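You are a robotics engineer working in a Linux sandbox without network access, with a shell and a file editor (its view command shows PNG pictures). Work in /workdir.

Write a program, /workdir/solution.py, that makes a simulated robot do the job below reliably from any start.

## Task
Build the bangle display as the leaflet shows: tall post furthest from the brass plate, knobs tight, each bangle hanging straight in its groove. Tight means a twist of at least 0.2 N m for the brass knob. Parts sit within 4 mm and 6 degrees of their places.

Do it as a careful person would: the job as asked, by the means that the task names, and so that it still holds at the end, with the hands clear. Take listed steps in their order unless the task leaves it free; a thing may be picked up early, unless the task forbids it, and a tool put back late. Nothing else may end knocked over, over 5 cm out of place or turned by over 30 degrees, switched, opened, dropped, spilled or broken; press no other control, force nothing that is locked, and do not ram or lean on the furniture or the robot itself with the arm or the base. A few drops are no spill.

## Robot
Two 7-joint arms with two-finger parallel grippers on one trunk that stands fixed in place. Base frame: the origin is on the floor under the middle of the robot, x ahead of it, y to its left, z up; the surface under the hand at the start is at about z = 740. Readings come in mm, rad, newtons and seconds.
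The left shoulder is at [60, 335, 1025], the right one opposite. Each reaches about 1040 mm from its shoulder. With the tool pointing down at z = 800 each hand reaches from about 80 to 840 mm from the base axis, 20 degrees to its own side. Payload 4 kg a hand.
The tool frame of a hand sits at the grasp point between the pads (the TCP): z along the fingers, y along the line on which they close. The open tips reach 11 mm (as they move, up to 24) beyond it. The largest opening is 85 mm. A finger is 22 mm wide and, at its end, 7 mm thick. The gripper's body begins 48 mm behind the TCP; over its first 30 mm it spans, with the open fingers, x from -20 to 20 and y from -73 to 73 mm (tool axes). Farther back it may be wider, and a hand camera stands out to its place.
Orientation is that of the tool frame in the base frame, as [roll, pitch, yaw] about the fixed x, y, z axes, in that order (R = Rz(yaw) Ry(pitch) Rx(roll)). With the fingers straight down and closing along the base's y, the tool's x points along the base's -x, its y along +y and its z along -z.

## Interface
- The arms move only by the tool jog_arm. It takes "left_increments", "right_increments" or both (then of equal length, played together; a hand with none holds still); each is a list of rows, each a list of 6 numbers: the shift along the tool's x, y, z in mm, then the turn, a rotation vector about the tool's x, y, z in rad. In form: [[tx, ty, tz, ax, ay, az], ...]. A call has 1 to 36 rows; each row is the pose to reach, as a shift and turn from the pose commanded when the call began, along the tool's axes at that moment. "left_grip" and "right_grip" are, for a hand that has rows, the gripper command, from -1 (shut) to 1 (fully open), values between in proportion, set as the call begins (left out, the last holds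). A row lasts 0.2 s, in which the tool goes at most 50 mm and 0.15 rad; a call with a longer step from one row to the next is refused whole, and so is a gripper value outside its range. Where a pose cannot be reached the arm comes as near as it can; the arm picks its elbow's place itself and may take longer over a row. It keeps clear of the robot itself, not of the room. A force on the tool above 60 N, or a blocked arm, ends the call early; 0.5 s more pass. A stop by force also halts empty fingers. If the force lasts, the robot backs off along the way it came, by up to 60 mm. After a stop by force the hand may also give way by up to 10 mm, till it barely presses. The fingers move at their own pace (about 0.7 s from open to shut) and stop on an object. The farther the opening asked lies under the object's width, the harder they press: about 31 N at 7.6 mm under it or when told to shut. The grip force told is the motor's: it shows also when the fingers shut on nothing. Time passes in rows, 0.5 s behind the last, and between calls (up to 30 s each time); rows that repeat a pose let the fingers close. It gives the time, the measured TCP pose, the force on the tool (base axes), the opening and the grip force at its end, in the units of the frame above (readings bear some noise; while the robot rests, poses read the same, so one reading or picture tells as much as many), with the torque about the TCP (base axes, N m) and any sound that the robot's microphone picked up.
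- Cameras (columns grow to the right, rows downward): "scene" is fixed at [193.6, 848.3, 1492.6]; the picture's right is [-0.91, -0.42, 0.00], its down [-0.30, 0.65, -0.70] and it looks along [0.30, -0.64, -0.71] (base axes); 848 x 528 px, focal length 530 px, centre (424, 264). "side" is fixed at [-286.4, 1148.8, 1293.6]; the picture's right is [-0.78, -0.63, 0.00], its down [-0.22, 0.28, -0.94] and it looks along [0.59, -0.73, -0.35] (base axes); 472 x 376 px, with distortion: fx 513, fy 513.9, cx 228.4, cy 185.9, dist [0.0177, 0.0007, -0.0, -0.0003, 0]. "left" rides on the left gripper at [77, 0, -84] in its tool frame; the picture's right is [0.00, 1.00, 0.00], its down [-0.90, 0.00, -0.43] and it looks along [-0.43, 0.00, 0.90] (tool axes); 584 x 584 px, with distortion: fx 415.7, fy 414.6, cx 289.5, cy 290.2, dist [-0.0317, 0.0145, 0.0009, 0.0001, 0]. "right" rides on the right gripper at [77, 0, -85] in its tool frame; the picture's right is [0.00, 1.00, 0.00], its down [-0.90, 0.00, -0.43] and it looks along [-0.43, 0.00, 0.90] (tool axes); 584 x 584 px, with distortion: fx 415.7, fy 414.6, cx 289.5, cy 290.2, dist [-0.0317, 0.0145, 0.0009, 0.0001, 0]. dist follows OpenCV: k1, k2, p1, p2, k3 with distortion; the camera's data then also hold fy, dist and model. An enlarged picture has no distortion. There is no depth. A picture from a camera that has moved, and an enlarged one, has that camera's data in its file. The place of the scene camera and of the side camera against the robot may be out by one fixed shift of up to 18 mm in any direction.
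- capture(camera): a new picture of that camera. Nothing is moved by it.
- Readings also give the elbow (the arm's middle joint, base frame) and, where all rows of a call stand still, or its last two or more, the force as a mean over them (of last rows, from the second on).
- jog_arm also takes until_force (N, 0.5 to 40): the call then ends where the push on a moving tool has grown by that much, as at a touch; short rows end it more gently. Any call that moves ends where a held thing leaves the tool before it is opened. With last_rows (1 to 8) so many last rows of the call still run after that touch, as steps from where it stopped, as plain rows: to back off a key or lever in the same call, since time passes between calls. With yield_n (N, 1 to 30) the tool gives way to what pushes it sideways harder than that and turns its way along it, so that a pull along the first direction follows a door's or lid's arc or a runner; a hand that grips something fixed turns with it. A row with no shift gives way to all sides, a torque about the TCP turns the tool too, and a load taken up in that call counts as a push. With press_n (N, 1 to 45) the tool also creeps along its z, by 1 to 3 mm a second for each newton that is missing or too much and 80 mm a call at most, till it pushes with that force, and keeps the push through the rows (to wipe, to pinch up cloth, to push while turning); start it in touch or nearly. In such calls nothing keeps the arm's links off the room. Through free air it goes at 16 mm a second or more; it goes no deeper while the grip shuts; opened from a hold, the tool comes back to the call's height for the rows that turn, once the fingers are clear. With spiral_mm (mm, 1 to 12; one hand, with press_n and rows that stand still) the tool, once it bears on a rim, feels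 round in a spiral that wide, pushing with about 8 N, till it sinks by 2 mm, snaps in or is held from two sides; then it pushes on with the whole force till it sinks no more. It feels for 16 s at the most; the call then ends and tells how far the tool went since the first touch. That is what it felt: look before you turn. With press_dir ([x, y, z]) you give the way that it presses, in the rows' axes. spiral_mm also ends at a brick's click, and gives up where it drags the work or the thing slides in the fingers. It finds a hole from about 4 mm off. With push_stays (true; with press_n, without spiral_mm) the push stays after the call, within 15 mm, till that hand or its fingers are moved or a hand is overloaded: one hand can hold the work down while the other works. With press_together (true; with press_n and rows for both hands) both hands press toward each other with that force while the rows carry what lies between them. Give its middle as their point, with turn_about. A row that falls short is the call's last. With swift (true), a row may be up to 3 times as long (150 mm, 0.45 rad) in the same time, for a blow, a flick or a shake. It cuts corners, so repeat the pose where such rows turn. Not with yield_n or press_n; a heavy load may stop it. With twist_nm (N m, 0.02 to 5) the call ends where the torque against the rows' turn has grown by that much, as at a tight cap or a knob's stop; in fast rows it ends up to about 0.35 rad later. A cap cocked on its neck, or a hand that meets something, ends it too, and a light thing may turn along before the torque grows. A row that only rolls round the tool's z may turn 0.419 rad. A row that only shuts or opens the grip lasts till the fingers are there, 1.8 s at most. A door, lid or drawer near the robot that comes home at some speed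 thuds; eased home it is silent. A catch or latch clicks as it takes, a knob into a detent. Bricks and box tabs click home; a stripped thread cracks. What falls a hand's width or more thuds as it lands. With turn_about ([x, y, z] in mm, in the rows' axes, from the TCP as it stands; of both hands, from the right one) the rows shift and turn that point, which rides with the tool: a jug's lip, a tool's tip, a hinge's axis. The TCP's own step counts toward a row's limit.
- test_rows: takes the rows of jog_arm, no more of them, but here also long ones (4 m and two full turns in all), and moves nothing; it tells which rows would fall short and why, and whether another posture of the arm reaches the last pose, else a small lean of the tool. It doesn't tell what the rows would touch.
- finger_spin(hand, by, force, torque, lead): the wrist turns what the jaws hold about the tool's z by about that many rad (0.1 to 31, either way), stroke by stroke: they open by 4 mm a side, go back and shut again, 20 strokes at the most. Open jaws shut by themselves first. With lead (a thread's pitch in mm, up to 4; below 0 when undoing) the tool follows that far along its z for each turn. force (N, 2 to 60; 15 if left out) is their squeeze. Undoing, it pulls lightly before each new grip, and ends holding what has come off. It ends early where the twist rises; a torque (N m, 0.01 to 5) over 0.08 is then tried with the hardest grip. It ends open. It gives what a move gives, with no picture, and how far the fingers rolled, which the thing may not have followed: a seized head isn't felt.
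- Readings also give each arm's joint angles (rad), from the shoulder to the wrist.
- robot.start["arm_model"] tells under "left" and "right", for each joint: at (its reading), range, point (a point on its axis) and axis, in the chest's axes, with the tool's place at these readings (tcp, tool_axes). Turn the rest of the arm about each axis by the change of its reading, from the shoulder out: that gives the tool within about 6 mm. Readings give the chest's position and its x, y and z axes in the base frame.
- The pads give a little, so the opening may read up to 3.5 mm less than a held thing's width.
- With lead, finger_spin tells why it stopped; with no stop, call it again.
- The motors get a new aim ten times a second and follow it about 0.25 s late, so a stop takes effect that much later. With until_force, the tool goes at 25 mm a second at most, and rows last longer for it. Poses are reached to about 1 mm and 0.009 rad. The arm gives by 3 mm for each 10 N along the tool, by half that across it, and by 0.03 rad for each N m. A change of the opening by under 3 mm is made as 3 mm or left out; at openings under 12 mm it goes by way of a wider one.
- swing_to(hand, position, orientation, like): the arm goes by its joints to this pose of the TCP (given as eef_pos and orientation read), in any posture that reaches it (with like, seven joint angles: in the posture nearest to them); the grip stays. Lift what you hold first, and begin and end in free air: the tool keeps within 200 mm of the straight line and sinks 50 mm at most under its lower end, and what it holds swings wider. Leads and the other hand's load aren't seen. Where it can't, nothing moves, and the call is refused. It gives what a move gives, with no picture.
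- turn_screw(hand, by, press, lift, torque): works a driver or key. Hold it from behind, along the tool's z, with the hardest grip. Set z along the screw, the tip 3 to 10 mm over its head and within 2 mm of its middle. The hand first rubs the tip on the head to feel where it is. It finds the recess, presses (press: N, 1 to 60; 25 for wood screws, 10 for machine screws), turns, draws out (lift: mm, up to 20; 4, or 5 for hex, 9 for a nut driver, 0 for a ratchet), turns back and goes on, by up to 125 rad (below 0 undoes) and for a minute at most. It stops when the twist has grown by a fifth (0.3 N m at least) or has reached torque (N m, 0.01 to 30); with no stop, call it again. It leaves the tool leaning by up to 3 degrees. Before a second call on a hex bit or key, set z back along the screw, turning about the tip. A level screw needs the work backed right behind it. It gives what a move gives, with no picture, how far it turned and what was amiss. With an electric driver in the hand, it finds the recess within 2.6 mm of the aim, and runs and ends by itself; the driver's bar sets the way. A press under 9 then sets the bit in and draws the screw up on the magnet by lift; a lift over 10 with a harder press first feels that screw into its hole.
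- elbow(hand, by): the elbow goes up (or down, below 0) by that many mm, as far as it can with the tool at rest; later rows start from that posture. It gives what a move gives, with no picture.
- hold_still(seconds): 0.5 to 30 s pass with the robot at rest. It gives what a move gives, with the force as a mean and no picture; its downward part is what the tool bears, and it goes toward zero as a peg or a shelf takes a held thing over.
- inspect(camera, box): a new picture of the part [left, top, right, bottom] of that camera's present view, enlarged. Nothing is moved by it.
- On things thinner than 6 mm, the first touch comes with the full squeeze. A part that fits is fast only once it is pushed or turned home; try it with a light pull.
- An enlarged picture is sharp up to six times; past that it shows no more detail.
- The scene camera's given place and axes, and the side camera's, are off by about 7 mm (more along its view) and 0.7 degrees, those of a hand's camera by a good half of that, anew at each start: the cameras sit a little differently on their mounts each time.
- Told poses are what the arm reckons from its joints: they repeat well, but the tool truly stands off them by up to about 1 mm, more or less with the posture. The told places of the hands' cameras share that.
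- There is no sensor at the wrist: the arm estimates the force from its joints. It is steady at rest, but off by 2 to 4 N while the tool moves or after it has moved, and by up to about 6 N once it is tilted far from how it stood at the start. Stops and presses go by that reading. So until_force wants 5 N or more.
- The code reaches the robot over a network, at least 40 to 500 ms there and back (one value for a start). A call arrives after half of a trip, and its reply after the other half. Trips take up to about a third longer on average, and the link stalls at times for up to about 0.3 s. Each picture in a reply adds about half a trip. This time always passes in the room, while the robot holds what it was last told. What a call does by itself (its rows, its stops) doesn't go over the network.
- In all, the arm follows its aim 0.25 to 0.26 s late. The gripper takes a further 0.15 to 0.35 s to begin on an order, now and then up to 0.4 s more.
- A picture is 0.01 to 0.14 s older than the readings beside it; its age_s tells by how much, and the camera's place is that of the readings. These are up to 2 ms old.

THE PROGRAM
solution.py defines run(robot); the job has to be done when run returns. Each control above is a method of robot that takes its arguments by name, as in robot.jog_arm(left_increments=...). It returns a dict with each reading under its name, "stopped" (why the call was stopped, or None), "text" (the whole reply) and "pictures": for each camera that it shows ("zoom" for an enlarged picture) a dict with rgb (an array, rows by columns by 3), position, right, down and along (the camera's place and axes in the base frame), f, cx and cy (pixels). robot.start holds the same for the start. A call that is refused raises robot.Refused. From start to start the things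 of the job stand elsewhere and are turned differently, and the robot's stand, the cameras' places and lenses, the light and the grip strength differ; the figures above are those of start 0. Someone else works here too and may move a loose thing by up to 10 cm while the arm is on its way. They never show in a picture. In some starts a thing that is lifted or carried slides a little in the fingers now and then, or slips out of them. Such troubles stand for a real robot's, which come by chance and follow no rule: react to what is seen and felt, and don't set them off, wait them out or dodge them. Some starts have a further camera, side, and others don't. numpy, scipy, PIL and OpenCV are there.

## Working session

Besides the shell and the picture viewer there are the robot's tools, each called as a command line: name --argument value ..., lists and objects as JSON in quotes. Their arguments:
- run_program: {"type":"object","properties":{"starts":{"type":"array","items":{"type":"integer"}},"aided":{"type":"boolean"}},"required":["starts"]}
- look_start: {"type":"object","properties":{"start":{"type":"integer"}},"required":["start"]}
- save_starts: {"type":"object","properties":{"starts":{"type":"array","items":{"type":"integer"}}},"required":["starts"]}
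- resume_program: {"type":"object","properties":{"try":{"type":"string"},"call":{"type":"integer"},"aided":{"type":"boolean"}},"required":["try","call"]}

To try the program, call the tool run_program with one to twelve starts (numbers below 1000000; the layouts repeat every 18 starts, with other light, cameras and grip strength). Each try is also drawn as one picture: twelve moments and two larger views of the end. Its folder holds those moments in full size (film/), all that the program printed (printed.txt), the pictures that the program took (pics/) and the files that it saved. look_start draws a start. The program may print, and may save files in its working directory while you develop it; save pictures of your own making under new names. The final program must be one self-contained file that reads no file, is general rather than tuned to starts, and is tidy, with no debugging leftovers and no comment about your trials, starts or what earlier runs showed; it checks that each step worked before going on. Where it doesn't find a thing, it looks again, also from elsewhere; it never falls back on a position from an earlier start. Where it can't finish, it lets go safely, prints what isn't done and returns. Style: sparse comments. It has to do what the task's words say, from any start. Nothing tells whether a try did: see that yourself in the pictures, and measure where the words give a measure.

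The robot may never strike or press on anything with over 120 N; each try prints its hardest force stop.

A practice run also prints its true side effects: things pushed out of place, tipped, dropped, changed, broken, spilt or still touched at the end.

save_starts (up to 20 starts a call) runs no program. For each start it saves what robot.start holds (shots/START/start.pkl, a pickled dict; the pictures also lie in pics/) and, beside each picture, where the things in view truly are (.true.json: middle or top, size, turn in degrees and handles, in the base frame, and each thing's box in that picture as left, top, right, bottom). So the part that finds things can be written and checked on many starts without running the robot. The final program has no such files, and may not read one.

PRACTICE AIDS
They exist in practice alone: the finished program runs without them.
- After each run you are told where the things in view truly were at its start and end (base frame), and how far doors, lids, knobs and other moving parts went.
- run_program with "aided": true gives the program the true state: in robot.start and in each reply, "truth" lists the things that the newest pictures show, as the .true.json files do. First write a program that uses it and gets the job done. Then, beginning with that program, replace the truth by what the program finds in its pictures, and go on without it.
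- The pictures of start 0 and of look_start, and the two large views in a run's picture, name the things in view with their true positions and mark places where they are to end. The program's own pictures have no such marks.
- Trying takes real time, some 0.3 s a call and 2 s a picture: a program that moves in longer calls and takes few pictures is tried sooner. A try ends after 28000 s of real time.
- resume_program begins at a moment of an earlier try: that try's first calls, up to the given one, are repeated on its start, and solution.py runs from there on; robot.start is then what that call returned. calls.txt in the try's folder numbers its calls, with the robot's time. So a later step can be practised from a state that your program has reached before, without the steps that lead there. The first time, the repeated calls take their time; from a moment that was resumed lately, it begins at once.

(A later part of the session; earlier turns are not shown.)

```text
truly, at the end (base frame, mm): display plinth middle [470.0, 173.0, 755.0], turned -83.0 degrees; short post middle [330.0, 357.0, 828.0], turned -89.0 degrees; velvet bar middle [402.0, 509.0, 764.0], turned 1.0 degrees; green chunky bangle middle [389.0, -180.0, 786.0], turned -99.0 degrees; green chunky bangle middle [487.0, -227.0, 786.0], turned -99.0 degrees; blue chunky bangle middle [502.0, -132.0, 786.0], turned -99.0 degrees; blue chunky bangle middle [403.0, -87.0, 786.0], turned -99.0 degrees; purple chunky bangle middle [380.0, -243.0, 786.0], turned -99.0 degrees; purple chunky bangle middle [497.0, -165.0, 786.0], turned -99.0 degrees; tall post middle [480.0, 360.0, 873.0], turned -89.0 degrees; velvet bar middle [381.0, 443.0, 764.0], turned 2.0 degrees; red chunky bangle middle [398.0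, -118.0, 786.0], turned -99.0 degrees; red chunky bangle middle [483.0, -259.0, 786.0], turned -99.0 degrees; orange chunky bangle middle [492.0, -197.0, 786.0], turned -99.0 degrees; orange chunky bangle middle [384.0, -212.0, 786.0], turned -99.0 degrees; yellow chunky bangle middle [506.0, -101.0, 786.0], turned -99.0 degrees
1425.]), array([-177., -336., 1372.])] [ 267.2740981  -328.66799449 1475.3887894 ]
clock: 4.1
left_eef_pos: [529.9, 119.8, 1023.3]
left_orientation: [3.142, 0.0, -3.141]
left_contact_force: [-0.4, -0.4, 0.2]
left_ft_torque: [0.13, 0.12, 0.16]
left_opening: 85.1
left_gripper_force: 0.1
left_joint angles: [0.108, 0.576, -0.567, 1.232, 0.3, 1.415, 2.494]
left_elbow: [285.9, 312.0, 1379.8]
right_eef_pos: [266.8, -328.4, 1475.3]
right_orientation: [2.33, 0.747, 2.149]
right_contact_force: [3.7, 1.9, 2.5]
right_ft_torque: [-0.09, 0.28, 0.02]
right_opening: 85.1
right_gripper_force: 0.0
right_joint angles: [0.007, -0.6, 0.002, 1.199, 0.002, 1.501, 2.477]
right_elbow: [-176.8, -337.2, 1372.1]
chest position: [0.2, -0.1, 1024.9]
chest axes: [[1.0, 0.0, 0.0], [0.0, 1.0, 0.0], [0.0, 0.0, 1.0]]
go left [ 529.9  119.8 1130. ] err [-0.8 -0.5  0.1] [0. 0. 0.] None [0.161, 0.56, -0.572, 0.902, 0.297, 1.745, 2.534] [-2.4, 0.0, -0.2] 85.1
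swing left [ 430   60 1200] err [-0.2 -0.2  0.1] [ 0.    -0.    -0.001] None [ 0.82  0.39  0.36  0.89 -0.14  1.88  2.61] 0.0 [0.806, 0.387, 0.335, 0.887, -0.131, 1.885, 2.606] dt 3.1
swing left [ 479.9  176.6 1033. ] err [-0.  -0.2 -0.3] [-0.002 -0.003  0.003] None [ 0.12  0.57 -0.17  1.19 -0.12  1.68  2.52] 0.0 [0.11, 0.576, -0.201, 1.185, -0.099, 1.676, 2.505] dt 2.9
swing left [ 486.1   81.7 1047.9] err [ 0.1 -0.2 -0.2] [-0.006  0.001  0.002] None [ 0.74  0.45  0.37  1.29 -0.16  1.43  1.01] 0.0 [0.705, 0.45, 0.307, 1.283, -0.143, 1.428, 0.991] dt 5.3
swing left [ 482.2  175.2 1032.9] err [-0.  -0.1  0.2] [0.001 0.001 0.001] None [ 0.98  0.22  0.65  1.73  0.    1.   -0.53] 0.0 [0.981, 0.222, 0.651, 1.728, 0.003, 1.004, -0.532] dt 5.5
swing left [ 379.8 -174.6 1003.3] err [-0.2 -0.3 -0.4] [ 0.007  0.001 -0.002] None [ 1.42  0.59  0.28  1.33  0.38  1.07 -1.36] 0.0 [1.417, 0.599, 0.281, 1.321, 0.387, 1.075, -1.36] dt 3.4
swing left [ 470  380 1200] err [0.  0.1 0.3] [-0.001 -0.     0.003] None [-0.23  0.27 -0.16  1.05  0.04  1.82  1.66] 0.0 [-0.22, 0.267, -0.143, 1.054, 0.038, 1.824, 1.665] dt 9.8
go left [ 480.  360. 1040.] err [ 0.2 -0.1 -0.7] [ 0.002 -0.002  0.   ] None [-0.194, 0.288, -0.162, 1.543, 0.049, 1.312, 1.6] [-0.7, 0.3, -0.4] 40.3
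go left [ 330.  357. 1040.] err [-0.6  0.1  0.5] [ 0.002 -0.    -0.001] None [-0.262, -0.068, -0.147, 1.944, -0.01, 1.262, 1.693] [-0.2, -1.4, -0.1] 40.3
go left [330. 357. 950.] err [ 0.6 -0.8 -0.2] [-0.002  0.001  0.001] None [-0.248, 0.047, -0.152, 2.157, 0.01, 0.937, 1.663] [-2.2, 0.0, 1.4] 40.3

start 5: the program ran to its end; ended at 45 s after 19 calls; force stops 0; side effects: none; picture: runs/009_start5/film.png
truly, at the start (base frame, mm): display plinth middle [477.0, 149.0, 755.0], turned -101.0 degrees; short post middle [314.0, 382.0, 828.0], turned -98.0 degrees; velvet bar middle [379.0, 569.0, 762.0], turned -30.0 degrees; green chunky bangle middle [400.0, -133.0, 786.0], turned -90.0 degrees; green chunky bangle middle [503.0, -165.0, 786.0], turned -90.0 degrees; blue chunky bangle middle [504.0, -69.0, 786.0], turned -90.0 degrees; blue chunky bangle middle [400.0, -38.0, 786.0], turned -90.0 degrees; purple chunky bangle middle [399.0, -197.0, 786.0], turned -90.0 degrees; purple chunky bangle middle [504.0, -102.0, 786.0], turned -90.0 degrees; tall post middle [463.0, 362.0, 873.0], turned -98.0 degrees; velvet bar middle [394.0, 425.0, 764.0], turned 173.0 degrees; red chunky bangle middle [400.0, -70.0, 786.0], turned -90.0 degrees; red chunky bangle middle [503.0, -197.0, 786.0], turned -90.0 degrees; orange chunky bangle middle [504.0, -134.0, 786.0], turned -90.0 degrees; orange chunky bangle middle [399.0, -165.0, 786.0], turned -90.0 degrees; yellow chunky bangle middle [504.0, -37.0, 786.0], turned -90.0 degrees
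truly, at the end (base frame, mm): display plinth middle [477.0, 149.0, 755.0], turned -101.0 degrees; short post middle [314.0, 382.0, 828.0], turned -98.0 degrees; velvet bar middle [379.0, 569.0, 762.0], turned -30.0 degrees; green chunky bangle middle [400.0, -133.0, 786.0], turned -90.0 degrees; green chunky bangle middle [503.0, -165.0, 786.0], turned -90.0 degrees; blue chunky bangle middle [504.0, -69.0, 786.0], turned -90.0 degrees; blue chunky bangle middle [400.0, -38.0, 786.0], turned -90.0 degrees; purple chunky bangle middle [399.0, -197.0, 786.0], turned -90.0 degrees; purple chunky bangle middle [504.0, -102.0, 786.0], turned -90.0 degrees; tall post middle [463.0, 362.0, 873.0], turned -98.0 degrees; velvet bar middle [394.0, 425.0, 764.0], turned 173.0 degrees; red chunky bangle middle [400.0, -70.0, 786.0], turned -90.0 degrees; red chunky bangle middle [503.0, -197.0, 786.0], turned -90.0 degrees; orange chunky bangle middle [504.0, -134.0, 786.0], turned -90.0 degrees; orange chunky bangle middle [399.0, -165.0, 786.0], turned -90.0 degrees; yellow chunky bangle middle [504.0, -37.0, 786.0], turned -90.0 degrees
77., -336., 1372.])] [ 267.18345073 -328.86172973 1475.2140059 ]
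clock: 3.6
left_eef_pos: [504.1, 202.4, 1029.6]
left_orientation: [-3.14, 0.0, -3.14]
left_contact_force: [-0.3, -0.6, -0.1]
left_ft_torque: [0.05, -0.07, 0.0]
left_opening: 85.3
left_gripper_force: 0.0
left_joint angles: [-0.138, 0.459, -0.651, 1.417, 0.276, 1.358, 2.62]
left_elbow: [240.2, 362.3, 1404.1]
right_eef_pos: [266.8, -329.0, 1474.9]
right_orientation: [2.394, 0.817, 2.239]
right_contact_force: [0.5, 2.1, 0.0]
right_ft_torque: [-0.21, 0.06, -0.4]
right_opening: 85.3
right_gripper_force: 0.0
right_joint angles: [0.042, -0.602, -0.007, 1.204, 0.038, 1.497, 2.545]
right_elbow: [-178.0, -345.1, 1372.0]
chest position: [0.1, -0.1, 1024.7]
chest axes: [[1.0, 0.0, 0.0], [0.0, 1.0, 0.0], [0.0, 0.0, 1.0]]
go left [ 504.1  202.4 1130. ] err [-0.2  0.2  0.5] [ 0.    -0.002  0.002] None [-0.106, 0.429, -0.663, 1.129, 0.258, 1.662, 2.655] [0.1, 1.3, -0.6] 85.3
swing left [ 430   60 1200] err [-0.4  0.1  0.1] [0.002 0.    0.002] None [ 0.74  0.38  0.21  0.88 -0.08  1.88  2.57] 0.0 [0.705, 0.38, 0.147, 0.887, -0.059, 1.874, 2.557] dt 3.2
swing left [ 486.9  152.6 1033. ] err [-0.1  0.3 -0.7] [0.003 0.002 0.001] None [ 0.16  0.61 -0.19  1.13 -0.11  1.69  2.46] 0.0 [0.14, 0.611, -0.222, 1.131, -0.103, 1.689, 2.456] dt 3.0
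swing left [ 493.1   57.7 1047.9] err [-0.1  0.2  0.1] [-0.004 -0.001  0.002] None [ 0.79  0.5   0.41  1.22 -0.2   1.46  0.99] 0.0 [0.782, 0.503, 0.4, 1.211, -0.197, 1.463, 0.991] dt 5.8
swing left [ 489.2  151.2 1032.9] err [ 0.4  0.  -0.1] [-0.003 -0.001  0.003] None [ 1.01  0.27  0.65  1.68 -0.02  1.02 -0.56] 0.0 [1.005, 0.265, 0.653, 1.677, -0.023, 1.021, -0.552] dt 6.1
swing left [ 388.8 -118.8 1003.3] err [-0.3  0.  -0.1] [-0.     0.001  0.003] None [ 1.33  0.48  0.2   1.52  0.48  0.99 -1.4 ] 0.0 [1.332, 0.478, 0.195, 1.518, 0.483, 0.986, -1.401] dt 4.0
swing left [ 470  380 1200] err [-0.1  0.3  0.2] [ 0.005 -0.    -0.002] None [-0.23  0.27 -0.17  1.05  0.05  1.82  1.66] 0.0 [-0.223, 0.264, -0.148, 1.059, 0.04, 1.817, 1.658] dt 10.4
go left [ 463.  362. 1040.] err [-1.5 -0.5 -0.5] [-0.008 -0.002 -0.002] None [-0.209, 0.25, -0.168, 1.595, 0.044, 1.304, 1.604] [0.4, 1.4, 0.0] 40.5
go left [ 314.  382. 1040.] err [ 0.7  1.  -0.3] [ 0.004  0.002 -0.002] None [-0.325, -0.091, -0.105, 1.967, -0.009, 1.265, 1.791] [0.8, 0.9, 0.2] 40.5
go left [314. 382. 950.] err [-0.2 -0.6  0.2] [-0.002 -0.002  0.002] None [-0.311, 0.017, -0.108, 2.185, 0.005, 0.939, 1.766] [-0.5, 0.6, 0.1] 40.5

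start 6: the program ran to its end; ended at 44 s after 19 calls; force stops 0; side effects: none; picture: runs/009_start6/film.png
truly, at the start (base frame, mm): display plinth middle [620.0, 161.0, 755.0], turned -106.0 degrees; short post middle [521.0, 373.0, 828.0], turned -77.0 degrees; velvet bar middle [560.0, 536.0, 764.0], turned 13.0 degrees; green chunky bangle middle [533.0, -134.0, 786.0], turned -92.0 degrees; green chunky bangle middle [636.0, -169.0, 786.0], turned -92.0 degrees; blue chunky bangle middle [639.0, -73.0, 786.0], turned -92.0 degrees; blue chunky bangle middle [536.0, -39.0, 786.0], turned -92.0 degrees; purple chunky bangle middle [531.0, -198.0, 786.0], turned -92.0 degrees; purple chunky bangle middle [638.0, -106.0, 786.0], turned -92.0 degrees; tall post middle [667.0, 407.0, 873.0], turned -77.0 degrees; velvet bar middle [577.0, 463.0, 764.0], turned 13.0 degrees; red chunky bangle middle [535.0, -71.0, 786.0], turned -92.0 degrees; red chunky bangle middle [635.0, -201.0, 786.0], turned -92.0 degrees; orange chunky bangle middle [637.0, -138.0, 786.0], turned -92.0 degrees; orange chunky bangle middle [532.0, -166.0, 786.0], turned -92.0 degrees; yellow chunky bangle middle [640.0, -41.0, 786.0], turned -92.0 degrees
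truly, at the end (base frame, mm): display plinth middle [620.0, 161.0, 755.0], turned -106.0 degrees; short post middle [521.0, 373.0, 828.0], turned -77.0 degrees; velvet bar middle [560.0, 536.0, 764.0], turned 13.0 degrees; green chunky bangle middle [533.0, -134.0, 786.0], turned -92.0 degrees; green chunky bangle middle [636.0, -169.0, 786.0], turned -92.0 degrees; blue chunky bangle middle [639.0, -73.0, 786.0], turned -92.0 degrees; blue chunky bangle middle [536.0, -39.0, 786.0], turned -92.0 degrees; purple chunky bangle middle [531.0, -198.0, 786.0], turned -92.0 degrees; purple chunky bangle middle [638.0, -106.0, 786.0], turned -92.0 degrees; tall post middle [667.0, 407.0, 873.0], turned -77.0 degrees; velvet bar middle [577.0, 463.0, 764.0], turned 13.0 degrees; red chunky bangle middle [535.0, -71.0, 786.0], turned -92.0 degrees; red chunky bangle middle [635.0, -201.0, 786.0], turned -92.0 degrees; orange chunky bangle middle [637.0, -138.0, 786.0], turned -92.0 degrees; orange chunky bangle middle [532.0, -166.0, 786.0], turned -92.0 degrees; yellow chunky bangle middle [640.0, -41.0, 786.0], turned -92.0 degrees
41.]), array([  17., -324., 1443.]), array([ -84., -315., 1420.]), array([-178., -335., 1372.])] [ 266.88489775 -328.37696913 1475.27969245]
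clock: 3.7
left_eef_pos: [527.3, 130.6, 1029.0]
left_orientation: [3.14, -0.002, 3.142]
left_contact_force: [-0.6, 0.3, 0.1]
left_ft_torque: [-0.1, -0.12, 0.07]
left_opening: 85.1
left_gripper_force: 0.2
left_joint angles: [0.002, 0.599, -0.745, 1.239, 0.394, 1.45, 2.438]
left_elbow: [293.9, 337.0, 1374.9]
right_eef_pos: [267.1, -328.7, 1474.9]
right_orientation: [2.473, 0.874, 2.342]
right_contact_force: [-1.5, -1.6, -2.2]
right_ft_torque: [0.02, -0.38, 0.64]
right_opening: 85.1
right_gripper_force: 0.1
right_joint angles: [0.044, -0.602, -0.007, 1.203, 0.04, 1.497, 2.632]
right_elbow: [-178.0, -346.0, 1371.8]
chest position: [-0.2, 0.2, 1024.8]
chest axes: [[1.0, 0.0, 0.0], [0.0, 1.0, -0.0001], [0.0, 0.0001, 1.0]]
go left [ 527.3  130.6 1130. ] err [-0.6  0.2  0. ] [ 0.001 -0.002 -0.   ] None [0.065, 0.574, -0.747, 0.93, 0.384, 1.754, 2.491] [-1.4, -0.3, 3.0] 85.1
swing left [ 430   60 1200] err [ 0.2 -0.1  0.3] [-0.006 -0.002  0.002] None [ 0.71  0.38  0.16  0.88 -0.06  1.88  2.56] 0.0 [0.689, 0.386, 0.113, 0.88, -0.038, 1.88, 2.545] dt 3.3
refused it found no way there; nothing moved [ 0.13  0.98 -0.27  0.42  0.01  1.99  2.48] 21.578861686863466
swing left [ 636.1   69.7 1047.9] err [ 0.3  0.2 -0.4] [-0.004 -0.005 -0.   ] None [ 0.44  0.87  0.1   0.5  -0.08  1.77  1.  ] 0.0 [0.44, 0.881, 0.089, 0.482, -0.075, 1.78, 0.998] dt 7.4
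swing left [ 632.2  163.2 1032.9] err [0.2 0.2 0. ] [-0.    -0.001  0.001] None [ 0.56  0.54  0.37  1.22 -0.08  1.16 -0.41] 0.0 [0.548, 0.543, 0.356, 1.223, -0.075, 1.159, -0.414] dt 5.9
swing left [ 522.6 -121.5 1003.3] err [-0.  -0.9 -0.3] [ 0.004  0.003 -0.   ] None [ 1.08  0.63  0.2   1.26  0.37  0.97 -1.11] 0.0 [1.087, 0.627, 0.206, 1.26, 0.374, 0.972, -1.107] dt 3.7
swing left [ 470  380 1200] err [-0.2 -0.2  0.4] [ 0.002  0.004 -0.002] None [-0.21  0.27 -0.13  1.05  0.04  1.82  1.66] 0.0 [-0.215, 0.265, -0.133, 1.056, 0.031, 1.822, 1.663] dt 9.7
go left [ 667.  407. 1040.] err [-0.1  0.7 -1.2] [ 0.    -0.004 -0.002] None [-0.166, 0.792, -0.112, 0.696, 0.079, 1.655, 1.662] [-1.5, 0.2, 1.7] 40.3
go left [ 521.  373. 1040.] err [-0.7  0.3  0.7] [0.002 0.    0.   ] None [-0.199, 0.382, -0.154, 1.403, 0.059, 1.358, 1.613] [-0.9, 1.0, 1.1] 40.3
go left [521. 373. 950.] err [0.5 0.3 0.1] [-0.002 -0.    -0.   ] None [-0.199, 0.459, -0.154, 1.592, 0.077, 1.094, 1.595] [-2.1, -2.8, 2.8] 40.3

start 7: the program ran to its end; ended at 41 s after 19 calls; force stops 0; side effects: none; picture: runs/009_start7/film.png
truly, at the start (base frame, mm): display plinth middle [491.0, 145.0, 755.0], turned -107.0 degrees; short post middle [356.0, 395.0, 828.0], turned -89.0 degrees; velvet bar middle [484.0, 593.0, 761.0], turned 172.0 degrees; green chunky bangle middle [389.0, -148.0, 786.0], turned -91.0 degrees; green chunky bangle middle [492.0, -182.0, 786.0], turned -91.0 degrees; blue chunky bangle middle [494.0, -86.0, 786.0], turned -91.0 degrees; blue chunky bangle middle [391.0, -54.0, 786.0], turned -91.0 degrees; purple chunky bangle middle [388.0, -212.0, 786.0], turned -91.0 degrees; purple chunky bangle middle [493.0, -119.0, 786.0], turned -91.0 degrees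; tall post middle [506.0, 398.0, 873.0], turned -89.0 degrees; velvet bar middle [429.0, 471.0, 764.0], turned 1.0 degrees; red chunky bangle middle [390.0, -86.0, 786.0], turned -91.0 degrees; red chunky bangle middle [492.0, -214.0, 786.0], turned -91.0 degrees; orange chunky bangle middle [493.0, -151.0, 786.0], turned -91.0 degrees; orange chunky bangle middle [388.0, -180.0, 786.0], turned -91.0 degrees; yellow chunky bangle middle [495.0, -54.0, 786.0], turned -91.0 degrees
truly, at the end (base frame, mm): display plinth middle [491.0, 145.0, 755.0], turned -107.0 degrees; short post middle [356.0, 395.0, 828.0], turned -89.0 degrees; velvet bar middle [484.0, 593.0, 761.0], turned 172.0 degrees; green chunky bangle middle [389.0, -148.0, 786.0], turned -91.0 degrees; green chunky bangle middle [492.0, -182.0, 786.0], turned -91.0 degrees; blue chunky bangle middle [494.0, -86.0, 786.0], turned -91.0 degrees; blue chunky bangle middle [391.0, -54.0, 786.0], turned -91.0 degrees; purple chunky bangle middle [388.0, -212.0, 786.0], turned -91.0 degrees; purple chunky bangle middle [493.0, -119.0, 786.0], turned -91.0 degrees; tall post middle [506.0, 398.0, 873.0], turned -89.0 degrees; velvet bar middle [429.0, 471.0, 764.0], turned 1.0 degrees; red chunky bangle middle [390.0, -86.0, 786.0], turned -91.0 degrees; red chunky bangle middle [492.0, -214.0, 786.0], turned -91.0 degrees; orange chunky bangle middle [493.0, -151.0, 786.0], turned -91.0 degrees; orange chunky bangle middle [388.0, -180.0, 786.0], turned -91.0 degrees; yellow chunky bangle middle [495.0, -54.0, 786.0], turned -91.0 degrees
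., 1372.])] [ 267.12963191 -328.70898524 1475.16311562]
clock: 3.6
left_eef_pos: [516.1, 169.0, 1002.1]
left_orientation: [3.142, 0.0, 3.141]
left_contact_force: [0.8, 0.4, -1.0]
left_ft_torque: [-0.06, 0.15, 0.01]
left_opening: 85.1
left_gripper_force: 0.1
left_joint angles: [-0.094, 0.552, -0.723, 1.398, 0.365, 1.326, 2.499]
left_elbow: [275.0, 357.1, 1385.2]
right_eef_pos: [266.6, -328.5, 1475.8]
right_orientation: [-2.487, 0.883, -2.36]
right_contact_force: [1.8, -0.8, -3.6]
right_ft_torque: [0.1, -0.33, -0.01]
right_opening: 85.1
right_gripper_force: 0.1
right_joint angles: [-0.047, -0.6, 0.01, 1.199, -0.045, 1.501, -2.641]
right_elbow: [-178.0, -323.9, 1372.1]
chest position: [-0.1, -0.1, 1024.7]
chest axes: [[1.0, 0.0, 0.0], [0.0, 1.0, 0.0], [0.0, 0.0, 1.0]]
go left [ 516.1  169.  1130. ] err [ 0.1 -0.5  0.1] [ 0.001 -0.002  0.   ] None [-0.042, 0.506, -0.738, 1.038, 0.335, 1.705, 2.559] [0.9, 0.1, -1.4] 85.1
swing left [ 430   60 1200] err [ 0.   0.2 -0.1] [-0.002  0.003 -0.002] None [ 0.65  0.38  0.05  0.88 -0.02  1.88  2.53] 0.0 [0.627, 0.389, 0.0, 0.873, -0.002, 1.883, 2.513] dt 2.8
swing left [ 500.9  148.6 1033. ] err [ 0.6  0.1 -1. ] [-0.001  0.004 -0.001] None [ 0.14  0.65 -0.24  1.06 -0.09  1.72  2.44] 0.0 [0.133, 0.658, -0.262, 1.052, -0.073, 1.726, 2.428] dt 2.5
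swing left [ 507.1   53.7 1047.9] err [-0.2  0.2  0.1] [-0.002 -0.003 -0.   ] None [ 0.77  0.54  0.41  1.16 -0.21  1.48  1.  ] 0.0 [0.747, 0.536, 0.367, 1.152, -0.19, 1.484, 0.984] dt 5.3
swing left [ 503.2  147.2 1032.9] err [-0.   0.4  0.5] [-0.003 -0.003  0.003] None [ 0.93  0.29  0.59  1.63 -0.02  1.03 -0.55] 0.0 [0.922, 0.293, 0.572, 1.63, -0.021, 1.035, -0.548] dt 5.7
swing left [ 378.3 -135.1 1003.3] err [-0.2 -0.4 -0.3] [-0.005 -0.     0.003] None [ 1.39  0.51  0.24  1.48  0.45  1.01 -1.4 ] 0.0 [1.395, 0.504, 0.253, 1.48, 0.438, 1.002, -1.389] dt 3.5
swing left [ 470  380 1200] err [-0.2 -0.2 -0.1] [ 0.004 -0.002 -0.002] None [-0.23  0.27 -0.16  1.05  0.04  1.82  1.66] 0.0 [-0.227, 0.264, -0.155, 1.059, 0.044, 1.819, 1.656] dt 10.0
go left [ 506.  398. 1040.] err [-0.9 -0.1 -0.3] [-0.002  0.     0.002] None [-0.258, 0.354, -0.152, 1.447, 0.056, 1.342, 1.674] [0.8, -0.6, -1.6] 40.3
go left [ 356.  395. 1040.] err [0.3 0.2 0.4] [ 0.002 -0.    -0.   ] None [-0.354, 0.01, -0.136, 1.869, 0.003, 1.258, 1.787] [1.5, -1.4, -1.6] 40.3
go left [356. 395. 950.] err [ 0.1 -0.4 -0.2] [-0.002  0.     0.   ] None [-0.342, 0.117, -0.138, 2.079, 0.023, 0.946, 1.765] [-1.5, -0.5, 1.4] 40.3

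start 8: the program ran to its end; ended at 44 s after 19 calls; force stops 0; side effects: none; picture: runs/009_start8/film.png
truly, at the start (base frame, mm): display plinth middle [591.0, 103.0, 755.0], turned -95.0 degrees; short post middle [420.0, 308.0, 828.0], turned -95.0 degrees; velvet bar middle [507.0, 452.0, 764.0], turned -5.0 degrees; green chunky bangle middle [423.0, -246.0, 786.0], turned -78.0 degrees; green chunky bangle middle [531.0, -255.0, 786.0], turned -78.0 degrees; blue chunky bangle middle [511.0, -161.0, 786.0], turned -78.0 degrees; blue chunky bangle middle [403.0, -153.0, 786.0], turned -78.0 degrees; purple chunky bangle middle [436.0, -308.0, 786.0], turned -78.0 degrees; purple chunky bangle middle [518.0, -194.0, 786.0], turned -78.0 degrees; tall post middle [570.0, 296.0, 873.0], turned -95.0 degrees; velvet bar middle [501.0, 377.0, 764.0], turned -5.0 degrees; red chunky bangle middle [409.0, -184.0, 786.0], turned -78.0 degrees; red chunky bangle middle [538.0, -286.0, 786.0], turned -78.0 degrees; orange chunky bangle middle [525.0, -225.0, 786.0], turned -78.0 degrees; orange chunky bangle middle [429.0, -277.0, 786.0], turned -78.0 degrees; yellow chunky bangle middle [504.0, -130.0, 786.0], turned -78.0 degrees
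truly, at the end (base frame, mm): display plinth middle [591.0, 103.0, 755.0], turned -95.0 degrees; short post middle [420.0, 308.0, 828.0], turned -95.0 degrees; velvet bar middle [507.0, 452.0, 764.0], turned -5.0 degrees; green chunky bangle middle [423.0, -246.0, 786.0], turned -78.0 degrees; green chunky bangle middle [531.0, -255.0, 786.0], turned -78.0 degrees; blue chunky bangle middle [511.0, -161.0, 786.0], turned -78.0 degrees; blue chunky bangle middle [403.0, -153.0, 786.0], turned -78.0 degrees; purple chunky bangle middle [436.0, -308.0, 786.0], turned -78.0 degrees; purple chunky bangle middle [518.0, -194.0, 786.0], turned -78.0 degrees; tall post middle [570.0, 296.0, 873.0], turned -95.0 degrees; velvet bar middle [501.0, 377.0, 764.0], turned -5.0 degrees; red chunky bangle middle [409.0, -184.0, 786.0], turned -78.0 degrees; red chunky bangle middle [538.0, -286.0, 786.0], turned -78.0 degrees; orange chunky bangle middle [525.0, -225.0, 786.0], turned -78.0 degrees; orange chunky bangle middle [429.0, -277.0, 786.0], turned -78.0 degrees; yellow chunky bangle middle [504.0, -130.0, 786.0], turned -78.0 degrees
[-178., -335., 1372.])] [ 266.81142908 -328.64025515 1475.45303784]
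clock: 3.7
left_eef_pos: [374.6, 28.0, 1020.7]
left_orientation: [3.141, 0.0, -3.141]
left_contact_force: [-0.1, 0.7, 0.4]
left_ft_torque: [-0.01, 0.08, 0.02]
left_opening: 85.1
left_gripper_force: 0.1
left_joint angles: [0.7, 0.333, -0.086, 1.539, 0.028, 1.272, 2.351]
left_elbow: [168.1, 246.0, 1422.9]
right_eef_pos: [266.4, -328.4, 1475.4]
right_orientation: [-2.343, 0.757, -2.163]
right_contact_force: [3.0, 0.8, -1.6]
right_ft_torque: [-0.28, -0.05, 0.11]
right_opening: 85.1
right_gripper_force: 0.0
right_joint angles: [-0.031, -0.6, 0.003, 1.197, -0.026, 1.504, -2.473]
right_elbow: [-178.1, -327.9, 1371.9]
chest position: [-0.3, 0.0, 1025.0]
chest axes: [[1.0, 0.0, 0.0], [0.0, 1.0, 0.0], [0.0, 0.0, 1.0]]
go left [ 374.6   28.  1130. ] err [0.2 0.2 0.6] [ 0.002 -0.002  0.   ] None [0.691, 0.297, -0.105, 1.236, 0.03, 1.609, 2.353] [-0.9, 1.9, -0.9] 85.1
swing left [ 430   60 1200] err [0.6 0.2 0.2] [-0.     0.004  0.002] None [ 0.75  0.38  0.23  0.89 -0.09  1.88  2.58] 0.0 [0.714, 0.387, 0.168, 0.878, -0.068, 1.885, 2.566] dt 2.0
swing left [ 600.9  106.6 1033. ] err [0.4 1.3 1.4] [ 0.023 -0.022  0.004] None [ 0.22  0.98 -0.31  0.43  0.01  1.99  2.37] 11.4 [0.209, 1.026, -0.469, 0.321, 0.147, 2.053, 2.337] dt 3.5
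swing left [ 607.1   11.7 1047.9] err [-0.3  0.2 -0.2] [ 0.004 -0.003  0.003] None [ 0.61  0.88  0.37  0.5  -0.3   1.78  0.96] 0.0 [0.595, 0.873, 0.297, 0.506, -0.232, 1.773, 0.949] dt 5.6
swing left [ 603.2  105.2 1032.9] err [ 0.1 -0.2  0.4] [-0.001 -0.005 -0.003] None [ 0.68  0.53  0.37  1.24 -0.04  1.17 -0.55] 0.0 [0.684, 0.538, 0.374, 1.234, -0.056, 1.175, -0.543] dt 6.1
swing left [ 407.6 -219.9 1003.3] err [ 0.3 -0.5 -0.5] [ 0.004  0.003 -0.004] None [ 1.38  0.72  0.31  1.1   0.31  1.15 -1.27] 0.0 [1.382, 0.726, 0.309, 1.091, 0.312, 1.152, -1.274] dt 3.7
swing left [ 470  380 1200] err [-0.3  0.1 -0.2] [-0.002 -0.004 -0.003] None [-0.23  0.27 -0.15  1.05  0.04  1.82  1.66] 0.0 [-0.204, 0.267, -0.126, 1.054, 0.037, 1.824, 1.662] dt 10.2
go left [ 570.  296. 1040.] err [ 0.6 -1.3  0.6] [0.    0.004 0.005] None [-0.026, 0.506, -0.162, 1.21, 0.08, 1.433, 1.445] [0.2, -0.6, 1.4] 39.5
go left [ 420.  308. 1040.] err [-0.5  0.3 -0.1] [ 0.002  0.    -0.002] None [-0.105, 0.15, -0.187, 1.719, 0.03, 1.274, 1.482] [0.0, -0.7, 1.8] 39.5
go left [420. 308. 950.] err [-0.1 -0.2  0.1] [-0.002 -0.     0.002] None [-0.094, 0.248, -0.187, 1.913, 0.056, 0.988, 1.454] [-0.3, -0.2, 1.1] 39.5

start 11: the program ran to its end; ended at 41 s after 19 calls; force stops 0; side effects: none; picture: runs/009_start11/film.png
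truly, at the start (base frame, mm): display plinth middle [525.0, 197.0, 755.0], turned -83.0 degrees; short post middle [432.0, 409.0, 828.0], turned -96.0 degrees; velvet bar middle [523.0, 551.0, 764.0], turned -6.0 degrees; green chunky bangle middle [438.0, -130.0, 786.0], turned -88.0 degrees; green chunky bangle middle [544.0, -158.0, 786.0], turned -88.0 degrees; blue chunky bangle middle [540.0, -62.0, 786.0], turned -88.0 degrees; blue chunky bangle middle [435.0, -36.0, 786.0], turned -88.0 degrees; purple chunky bangle middle [441.0, -194.0, 786.0], turned -88.0 degrees; purple chunky bangle middle [541.0, -95.0, 786.0], turned -88.0 degrees; tall post middle [582.0, 393.0, 873.0], turned -96.0 degrees; velvet bar middle [371.0, 388.0, 764.0], turned -99.0 degrees; red chunky bangle middle [436.0, -68.0, 786.0], turned -88.0 degrees; red chunky bangle middle [545.0, -190.0, 786.0], turned -88.0 degrees; orange chunky bangle middle [542.0, -127.0, 786.0], turned -88.0 degrees; orange chunky bangle middle [440.0, -162.0, 786.0], turned -88.0 degrees; yellow chunky bangle middle [538.0, -30.0, 786.0], turned -88.0 degrees
truly, at the end (base frame, mm): display plinth middle [525.0, 197.0, 755.0], turned -83.0 degrees; short post middle [432.0, 409.0, 828.0], turned -96.0 degrees; velvet bar middle [523.0, 551.0, 764.0], turned -6.0 degrees; green chunky bangle middle [438.0, -130.0, 786.0], turned -88.0 degrees; green chunky bangle middle [544.0, -158.0, 786.0], turned -88.0 degrees; blue chunky bangle middle [540.0, -62.0, 786.0], turned -88.0 degrees; blue chunky bangle middle [435.0, -36.0, 786.0], turned -88.0 degrees; purple chunky bangle middle [441.0, -194.0, 786.0], turned -88.0 degrees; purple chunky bangle middle [541.0, -95.0, 786.0], turned -88.0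 degrees; tall post middle [582.0, 393.0, 873.0], turned -96.0 degrees; velvet bar middle [371.0, 388.0, 764.0], turned -99.0 degrees; red chunky bangle middle [436.0, -68.0, 786.0], turned -88.0 degrees; red chunky bangle middle [545.0, -190.0, 786.0], turned -88.0 degrees; orange chunky bangle middle [542.0, -127.0, 786.0], turned -88.0 degrees; orange chunky bangle middle [440.0, -162.0, 786.0], turned -88.0 degrees; yellow chunky bangle middle [538.0, -30.0, 786.0], turned -88.0 degrees
335., 1372.])] [ 267.12162637 -328.5976226  1475.31252624]
clock: 3.8
left_eef_pos: [525.3, 140.8, 997.3]
left_orientation: [-3.142, 0.002, -3.142]
left_contact_force: [0.6, 1.7, 0.6]
left_ft_torque: [-0.18, -0.04, 0.0]
left_opening: 85.3
left_gripper_force: 0.0
left_joint angles: [0.016, 0.578, -0.642, 1.342, 0.344, 1.332, 2.482]
left_elbow: [287.0, 332.9, 1379.0]
right_eef_pos: [266.6, -328.3, 1475.7]
right_orientation: [2.316, 0.733, 2.124]
right_contact_force: [0.7, 0.6, 0.1]
right_ft_torque: [-0.03, 0.02, -0.05]
right_opening: 85.3
right_gripper_force: 0.0
right_joint angles: [-0.014, -0.6, 0.002, 1.199, -0.014, 1.499, 2.468]
right_elbow: [-178.0, -332.1, 1371.9]
chest position: [-0.0, 0.0, 1024.8]
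chest axes: [[1.0, -0.0001, 0.0], [0.0001, 1.0, 0.0], [0.0, 0.0, 1.0]]
go left [ 525.3  140.8 1130. ] err [-0.4 -0.5 -0.1] [ 0.002 -0.    -0.002] None [0.072, 0.539, -0.656, 0.962, 0.323, 1.726, 2.538] [-0.5, 1.7, -1.1] 85.3
swing left [ 430   60 1200] err [-0.3 -0.2  0.1] [-0.006  0.002 -0.004] None [ 0.84  0.39  0.41  0.89 -0.16  1.89  2.63] 0.0 [0.81, 0.391, 0.342, 0.881, -0.131, 1.89, 2.604] dt 3.3
swing left [ 534.9  200.6 1033. ] err [ 0.3 -0.1 -0.3] [-0.     0.003  0.001] None [ 0.05  0.71 -0.26  0.94 -0.04  1.79  2.52] 0.0 [0.037, 0.721, -0.284, 0.937, -0.023, 1.798, 2.512] dt 3.1
swing left [ 541.1  105.7 1047.9] err [-0.2 -0.2  0. ] [-0.004 -0.005  0.002] None [ 0.64  0.55  0.39  1.13 -0.21  1.49  1.11] 0.0 [0.628, 0.552, 0.372, 1.126, -0.197, 1.497, 1.105] dt 5.0
swing left [ 537.2  199.2 1032.9] err [ 0.1 -0.2  0.2] [ 0.    -0.001  0.005] None [ 0.7   0.31  0.47  1.6  -0.03  1.02 -0.42] 0.0 [0.712, 0.309, 0.492, 1.599, -0.038, 1.023, -0.41] dt 5.4
swing left [ 427.  -113.8 1003.3] err [-0.1  0.   0.1] [-0.     0.002 -0.003] None [ 1.28  0.5   0.23  1.48  0.44  0.95 -1.3 ] 0.0 [1.285, 0.503, 0.248, 1.484, 0.431, 0.951, -1.299] dt 3.6
swing left [ 470  380 1200] err [ 0.3 -0.3  0.5] [0.003 0.    0.002] None [-0.22  0.27 -0.15  1.05  0.04  1.82  1.66] 0.0 [-0.213, 0.265, -0.133, 1.054, 0.035, 1.82, 1.665] dt 9.5
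go left [ 582.  393. 1040.] err [-1.   0.5 -1. ] [-0.006  0.    -0.001] None [-0.194, 0.539, -0.129, 1.157, 0.066, 1.452, 1.648] [-0.7, 0.4, -0.1] 39.9
go left [ 432.  409. 1040.] err [ 0.2 -0.3 -0.6] [ 0.002  0.    -0.001] None [-0.325, 0.195, -0.138, 1.665, 0.028, 1.286, 1.754] [2.1, -0.7, 0.7] 39.9
go left [432. 409. 950.] err [0.4 0.1 0.6] [0.002 0.    0.   ] None [-0.321, 0.284, -0.136, 1.855, 0.045, 1.005, 1.737] [0.8, 0.6, 1.4] 39.9

start 13: the program ran to its end; ended at 37 s after 19 calls; force stops 0; side effects: none; picture: runs/009_start13/film.png
truly, at the start (base frame, mm): display plinth middle [469.0, 145.0, 755.0], turned -60.0 degrees; short post middle [379.0, 400.0, 828.0], turned -95.0 degrees; velvet bar middle [405.0, 566.0, 764.0], turned -178.0 degrees; green chunky bangle middle [402.0, -153.0, 786.0], turned -86.0 degrees; green chunky bangle middle [508.0, -177.0, 786.0], turned -86.0 degrees; blue chunky bangle middle [501.0, -81.0, 786.0], turned -86.0 degrees; blue chunky bangle middle [395.0, -59.0, 786.0], turned -86.0 degrees; purple chunky bangle middle [407.0, -217.0, 786.0], turned -86.0 degrees; purple chunky bangle middle [503.0, -114.0, 786.0], turned -86.0 degrees; tall post middle [529.0, 387.0, 873.0], turned -95.0 degrees; velvet bar middle [460.0, 468.0, 764.0], turned -5.0 degrees; red chunky bangle middle [397.0, -90.0, 786.0], turned -86.0 degrees; red chunky bangle middle [511.0, -209.0, 786.0], turned -86.0 degrees; orange chunky bangle middle [506.0, -146.0, 786.0], turned -86.0 degrees; orange chunky bangle middle [404.0, -185.0, 786.0], turned -86.0 degrees; yellow chunky bangle middle [498.0, -49.0, 786.0], turned -86.0 degrees
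truly, at the end (base frame, mm): display plinth middle [469.0, 145.0, 755.0], turned -60.0 degrees; short post middle [379.0, 400.0, 828.0], turned -95.0 degrees; velvet bar middle [405.0, 566.0, 764.0], turned -178.0 degrees; green chunky bangle middle [402.0, -153.0, 786.0], turned -86.0 degrees; green chunky bangle middle [508.0, -177.0, 786.0], turned -86.0 degrees; blue chunky bangle middle [501.0, -81.0, 786.0], turned -86.0 degrees; blue chunky bangle middle [395.0, -59.0, 786.0], turned -86.0 degrees; purple chunky bangle middle [407.0, -217.0, 786.0], turned -86.0 degrees; purple chunky bangle middle [503.0, -114.0, 786.0], turned -86.0 degrees; tall post middle [529.0, 387.0, 873.0], turned -95.0 degrees; velvet bar middle [460.0, 468.0, 764.0], turned -5.0 degrees; red chunky bangle middle [397.0, -90.0, 786.0], turned -86.0 degrees; red chunky bangle middle [511.0, -209.0, 786.0], turned -86.0 degrees; orange chunky bangle middle [506.0, -146.0, 786.0], turned -86.0 degrees; orange chunky bangle middle [404.0, -185.0, 786.0], turned -86.0 degrees; yellow chunky bangle middle [498.0, -49.0, 786.0], turned -86.0 degrees
78., -335., 1372.])] [ 267.1082306  -328.6447369  1475.32902256]
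clock: 3.1
left_eef_pos: [445.1, 115.0, 1040.3]
left_orientation: [3.14, 0.002, -3.14]
left_contact_force: [0.1, 0.6, 0.1]
left_ft_torque: [-0.23, 0.08, -0.04]
left_opening: 85.2
left_gripper_force: 0.1
left_joint angles: [0.12, 0.384, -0.569, 1.463, 0.209, 1.354, 2.438]
left_elbow: [214.0, 318.0, 1416.0]
right_eef_pos: [267.3, -328.9, 1475.8]
right_orientation: [2.656, 0.963, 2.576]
right_contact_force: [0.2, -0.1, -1.7]
right_ft_torque: [0.24, -0.41, -0.17]
right_opening: 85.2
right_gripper_force: 0.0
right_joint angles: [0.028, -0.599, 0.0, 1.197, 0.017, 1.501, 2.817]
right_elbow: [-177.0, -342.1, 1373.1]
chest position: [-0.0, -0.0, 1024.8]
chest axes: [[1.0, -0.0001, 0.0], [0.0001, 1.0, 0.0], [0.0, 0.0, 1.0]]
go left [ 445.1  115.  1130. ] err [-0.2 -1.   0.1] [ 0.002 -0.     0.   ] None [0.14, 0.36, -0.581, 1.206, 0.195, 1.628, 2.461] [-1.4, 0.8, 1.0] 85.2
swing left [ 430   60 1200] err [ 0.1 -0.1  0.1] [ 0.002 -0.002 -0.004] None [ 0.64  0.39  0.03  0.88 -0.01  1.88  2.52] 0.0 [0.621, 0.384, -0.012, 0.88, 0.005, 1.874, 2.508] dt 2.3
swing left [ 478.9  148.6 1033. ] err [-0.2  0.3  0.2] [-0.     0.001  0.001] None [ 0.16  0.59 -0.2   1.16 -0.11  1.68  2.45] 0.0 [0.143, 0.595, -0.237, 1.155, -0.098, 1.677, 2.438] dt 2.1
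swing left [ 485.1   53.7 1047.9] err [ 0.3 -0.   0.1] [-0.004  0.003 -0.   ] None [ 0.81  0.49  0.41  1.23 -0.2   1.45  0.98] 0.0 [0.775, 0.487, 0.356, 1.23, -0.175, 1.45, 0.96] dt 5.2
swing left [ 481.2  147.2 1032.9] err [-0.1 -0.4  0.3] [ 0.002 -0.006  0.005] None [ 1.06  0.26  0.69  1.69 -0.02  1.02 -0.57] 0.0 [1.059, 0.262, 0.693, 1.686, -0.026, 1.03, -0.56] dt 5.3
swing left [ 389.9 -134.5 1003.3] err [-0.1 -0.7 -0.4] [ 0.001 -0.001  0.002] None [ 1.35  0.51  0.23  1.46  0.45  1.   -1.38] 0.0 [1.354, 0.515, 0.225, 1.461, 0.449, 1.005, -1.377] dt 3.3
swing left [ 470  380 1200] err [ 0.1 -0.2 -0.2] [ 0.001 -0.002 -0.005] None [-0.23  0.27 -0.16  1.05  0.04  1.82  1.66] 0.0 [-0.222, 0.267, -0.15, 1.054, 0.044, 1.822, 1.653] dt 9.6
go left [ 529.  387. 1040.] err [-0.5 -0.3  0. ] [0.001 0.    0.001] None [-0.22, 0.407, -0.152, 1.37, 0.063, 1.368, 1.635] [-1.7, 0.1, 1.0] 40.0
go left [ 379.  400. 1040.] err [-0.1  0.3  0.3] [ 0.002 -0.    -0.   ] None [-0.349, 0.065, -0.136, 1.813, 0.01, 1.258, 1.777] [0.9, 0.9, 0.2] 40.0
go left [379. 400. 950.] err [ 0.2 -0.3  0. ] [-0.002  0.     0.   ] None [-0.337, 0.169, -0.138, 2.014, 0.03, 0.958, 1.752] [-0.3, 0.6, 1.5] 40.0

start 14: the program ran to its end; ended at 49 s after 19 calls; force stops 0; side effects: none; picture: runs/009_start14/film.png
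truly, at the start (base frame, mm): display plinth middle [500.0, 175.0, 755.0], turned -66.0 degrees; short post middle [343.0, 405.0, 828.0], turned -89.0 degrees; velvet bar middle [416.0, 555.0, 764.0], turned 1.0 degrees; green chunky bangle middle [427.0, -133.0, 786.0], turned -98.0 degrees; green chunky bangle middle [526.0, -180.0, 786.0], turned -98.0 degrees; blue chunky bangle middle [540.0, -85.0, 786.0], turned -98.0 degrees; blue chunky bangle middle [441.0, -39.0, 786.0], turned -98.0 degrees; purple chunky bangle middle [418.0, -196.0, 786.0], turned -98.0 degrees; purple chunky bangle middle [535.0, -118.0, 786.0], turned -98.0 degrees; tall post middle [493.0, 406.0, 873.0], turned -89.0 degrees; velvet bar middle [417.0, 480.0, 764.0], turned 1.0 degrees; red chunky bangle middle [436.0, -71.0, 786.0], turned -98.0 degrees; red chunky bangle middle [521.0, -211.0, 786.0], turned -98.0 degrees; orange chunky bangle middle [530.0, -149.0, 786.0], turned -98.0 degrees; orange chunky bangle middle [423.0, -165.0, 786.0], turned -98.0 degrees; yellow chunky bangle middle [544.0, -53.0, 786.0], turned -98.0 degrees
truly, at the end (base frame, mm): display plinth middle [500.0, 175.0, 755.0], turned -66.0 degrees; short post middle [343.0, 405.0, 828.0], turned -89.0 degrees; velvet bar middle [416.0, 555.0, 764.0], turned 1.0 degrees; green chunky bangle middle [427.0, -133.0, 786.0], turned -98.0 degrees; green chunky bangle middle [526.0, -180.0, 786.0], turned -98.0 degrees; blue chunky bangle middle [540.0, -85.0, 786.0], turned -98.0 degrees; blue chunky bangle middle [441.0, -39.0, 786.0], turned -98.0 degrees; purple chunky bangle middle [418.0, -196.0, 786.0], turned -98.0 degrees; purple chunky bangle middle [535.0, -118.0, 786.0], turned -98.0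 degrees; tall post middle [493.0, 406.0, 873.0], turned -89.0 degrees; velvet bar middle [417.0, 480.0, 764.0], turned 1.0 degrees; red chunky bangle middle [436.0, -71.0, 786.0], turned -98.0 degrees; red chunky bangle middle [521.0, -211.0, 786.0], turned -98.0 degrees; orange chunky bangle middle [530.0, -149.0, 786.0], turned -98.0 degrees; orange chunky bangle middle [423.0, -165.0, 786.0], turned -98.0 degrees; yellow chunky bangle middle [544.0, -53.0, 786.0], turned -98.0 degrees
35., 1372.])] [ 267.0873215  -328.79555884 1475.1898041 ]
clock: 3.8
left_eef_pos: [530.6, 118.0, 992.4]
left_orientation: [-3.141, 0.0, 3.142]
left_contact_force: [-0.3, 0.2, -0.1]
left_ft_torque: [-0.17, 0.06, -0.12]
left_opening: 85.2
left_gripper_force: 0.1
left_joint angles: [0.113, 0.595, -0.548, 1.3, 0.305, 1.328, 2.485]
left_elbow: [292.0, 310.0, 1375.1]
right_eef_pos: [266.8, -329.6, 1475.6]
right_orientation: [2.374, 0.797, 2.21]
right_contact_force: [-2.0, 3.0, 0.9]
right_ft_torque: [0.59, -0.29, 0.01]
right_opening: 85.2
right_gripper_force: 0.0
right_joint angles: [0.033, -0.602, -0.002, 1.203, 0.028, 1.497, 2.525]
right_elbow: [-178.1, -342.9, 1372.1]
chest position: [-0.1, -0.0, 1024.8]
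chest axes: [[1.0, -0.0001, 0.0], [0.0001, 1.0, 0.0], [0.0, 0.0, 1.0]]
go left [ 530.6  118.  1130. ] err [-0.8  0.1 -0.2] [ 0.001 -0.002  0.   ] None [0.168, 0.56, -0.562, 0.901, 0.291, 1.744, 2.536] [-0.7, -0.5, 1.6] 85.2
swing left [ 430   60 1200] err [-0.1 -0.2  0.1] [-0.002  0.003 -0.002] None [ 0.84  0.39  0.41  0.89 -0.16  1.89  2.63] 0.0 [0.806, 0.391, 0.339, 0.881, -0.134, 1.89, 2.608] dt 3.5
swing left [ 509.9  178.6 1033. ] err [-0.1  0.3 -0.1] [-0.002  0.003  0.   ] None [ 0.19  0.64 -0.02  1.05 -0.18  1.75  2.58] 0.0 [0.176, 0.644, -0.054, 1.051, -0.161, 1.749, 2.564] dt 3.6
swing left [ 516.1   83.7 1047.9] err [ 0.3 -0.2  0.5] [-0.002 -0.003 -0.   ] None [ 0.72  0.52  0.42  1.19 -0.21  1.47  1.06] 0.0 [0.693, 0.518, 0.367, 1.178, -0.185, 1.475, 1.044] dt 6.3
swing left [ 512.2  177.2 1032.9] err [-0.1 -0.1  0.5] [-0.004 -0.003  0.001] None [ 0.85  0.28  0.56  1.65 -0.02  1.02 -0.49] 0.0 [0.829, 0.276, 0.543, 1.646, -0.023, 1.019, -0.485] dt 6.4
swing left [ 418.  -127.3 1003.3] err [ 0.2 -0.1  0.4] [ 0. -0.  0.] None [ 1.29  0.52  0.23  1.45  0.44  0.98 -1.32] 0.0 [1.309, 0.524, 0.248, 1.447, 0.422, 0.979, -1.309] dt 4.3
swing left [ 470  380 1200] err [ 0.1 -0.1 -0.4] [-0.004  0.    -0.002] None [-0.22  0.27 -0.15  1.05  0.04  1.82  1.66] 0.0 [-0.215, 0.269, -0.136, 1.052, 0.037, 1.826, 1.66] dt 10.5
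go left [ 493.  406. 1040.] err [ 0.6  0.2 -0.1] [ 0.    -0.004  0.002] None [-0.264, 0.333, -0.127, 1.475, 0.047, 1.337, 1.702] [-0.4, 0.3, -0.1] 40.4
go left [ 343.  405. 1040.] err [-0.2  0.3  0.5] [0.005 0.004 0.   ] None [-0.367, -0.014, -0.099, 1.895, -0.002, 1.26, 1.84] [-1.4, -0.1, 1.2] 40.4
go left [343. 405. 950.] err [ 0.1 -1.  -0.2] [-0.001  0.     0.001] None [-0.354, 0.094, -0.101, 2.103, 0.012, 0.944, 1.819] [-1.9, -0.2, 0.6] 40.4
```

```bash
cd /workdir/runs; ls -ld --time-style=full-iso *
```

```text
drwxr-xr-x 4 agent agent 4096 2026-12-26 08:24:01.983093200 +0000 002_start5
drwxr-xr-x 4 agent agent 4096 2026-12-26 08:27:23.899101717 +0000 003_start0
drwxr-xr-x 4 agent agent 4096 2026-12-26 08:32:37.667114951 +0000 004_start0
drwxr-xr-x 4 agent agent 4096 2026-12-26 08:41:17.055136858 +0000 005_start0
drwxr-xr-x 4 agent agent 4096 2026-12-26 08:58:01.551179226 +0000 006_start0
drwxr-xr-x 4 agent agent 4096 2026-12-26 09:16:35.123226194 +0000 007_start0
drwxr-xr-x 4 agent agent 4096 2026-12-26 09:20:27.315235988 +0000 008_start0
drwxr-xr-x 4 agent agent 4096 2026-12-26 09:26:18.647250807 +0000 009_start1
drwxr-xr-x 4 agent agent 4096 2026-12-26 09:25:36.343249022 +0000 009_start11
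drwxr-xr-x 4 agent agent 4096 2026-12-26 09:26:06.543250296 +0000 009_start13
drwxr-xr-x 4 agent agent 4096 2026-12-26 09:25:44.067249348 +0000 009_start14
drwxr-xr-x 4 agent agent 4096 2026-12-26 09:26:08.427250375 +0000 009_start3
drwxr-xr-x 4 agent agent 4096 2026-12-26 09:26:19.651250849 +0000 009_start4
drwxr-xr-x 4 agent agent 4096 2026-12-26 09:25:45.543249410 +0000 009_start5
drwxr-xr-x 4 agent agent 4096 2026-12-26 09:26:49.339252101 +0000 009_start6
drwxr-xr-x 4 agent agent 4096 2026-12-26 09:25:45.479249408 +0000 009_start7
drwxr-xr-x 4 agent agent 4096 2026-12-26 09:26:49.811252121 +0000 009_start8
```

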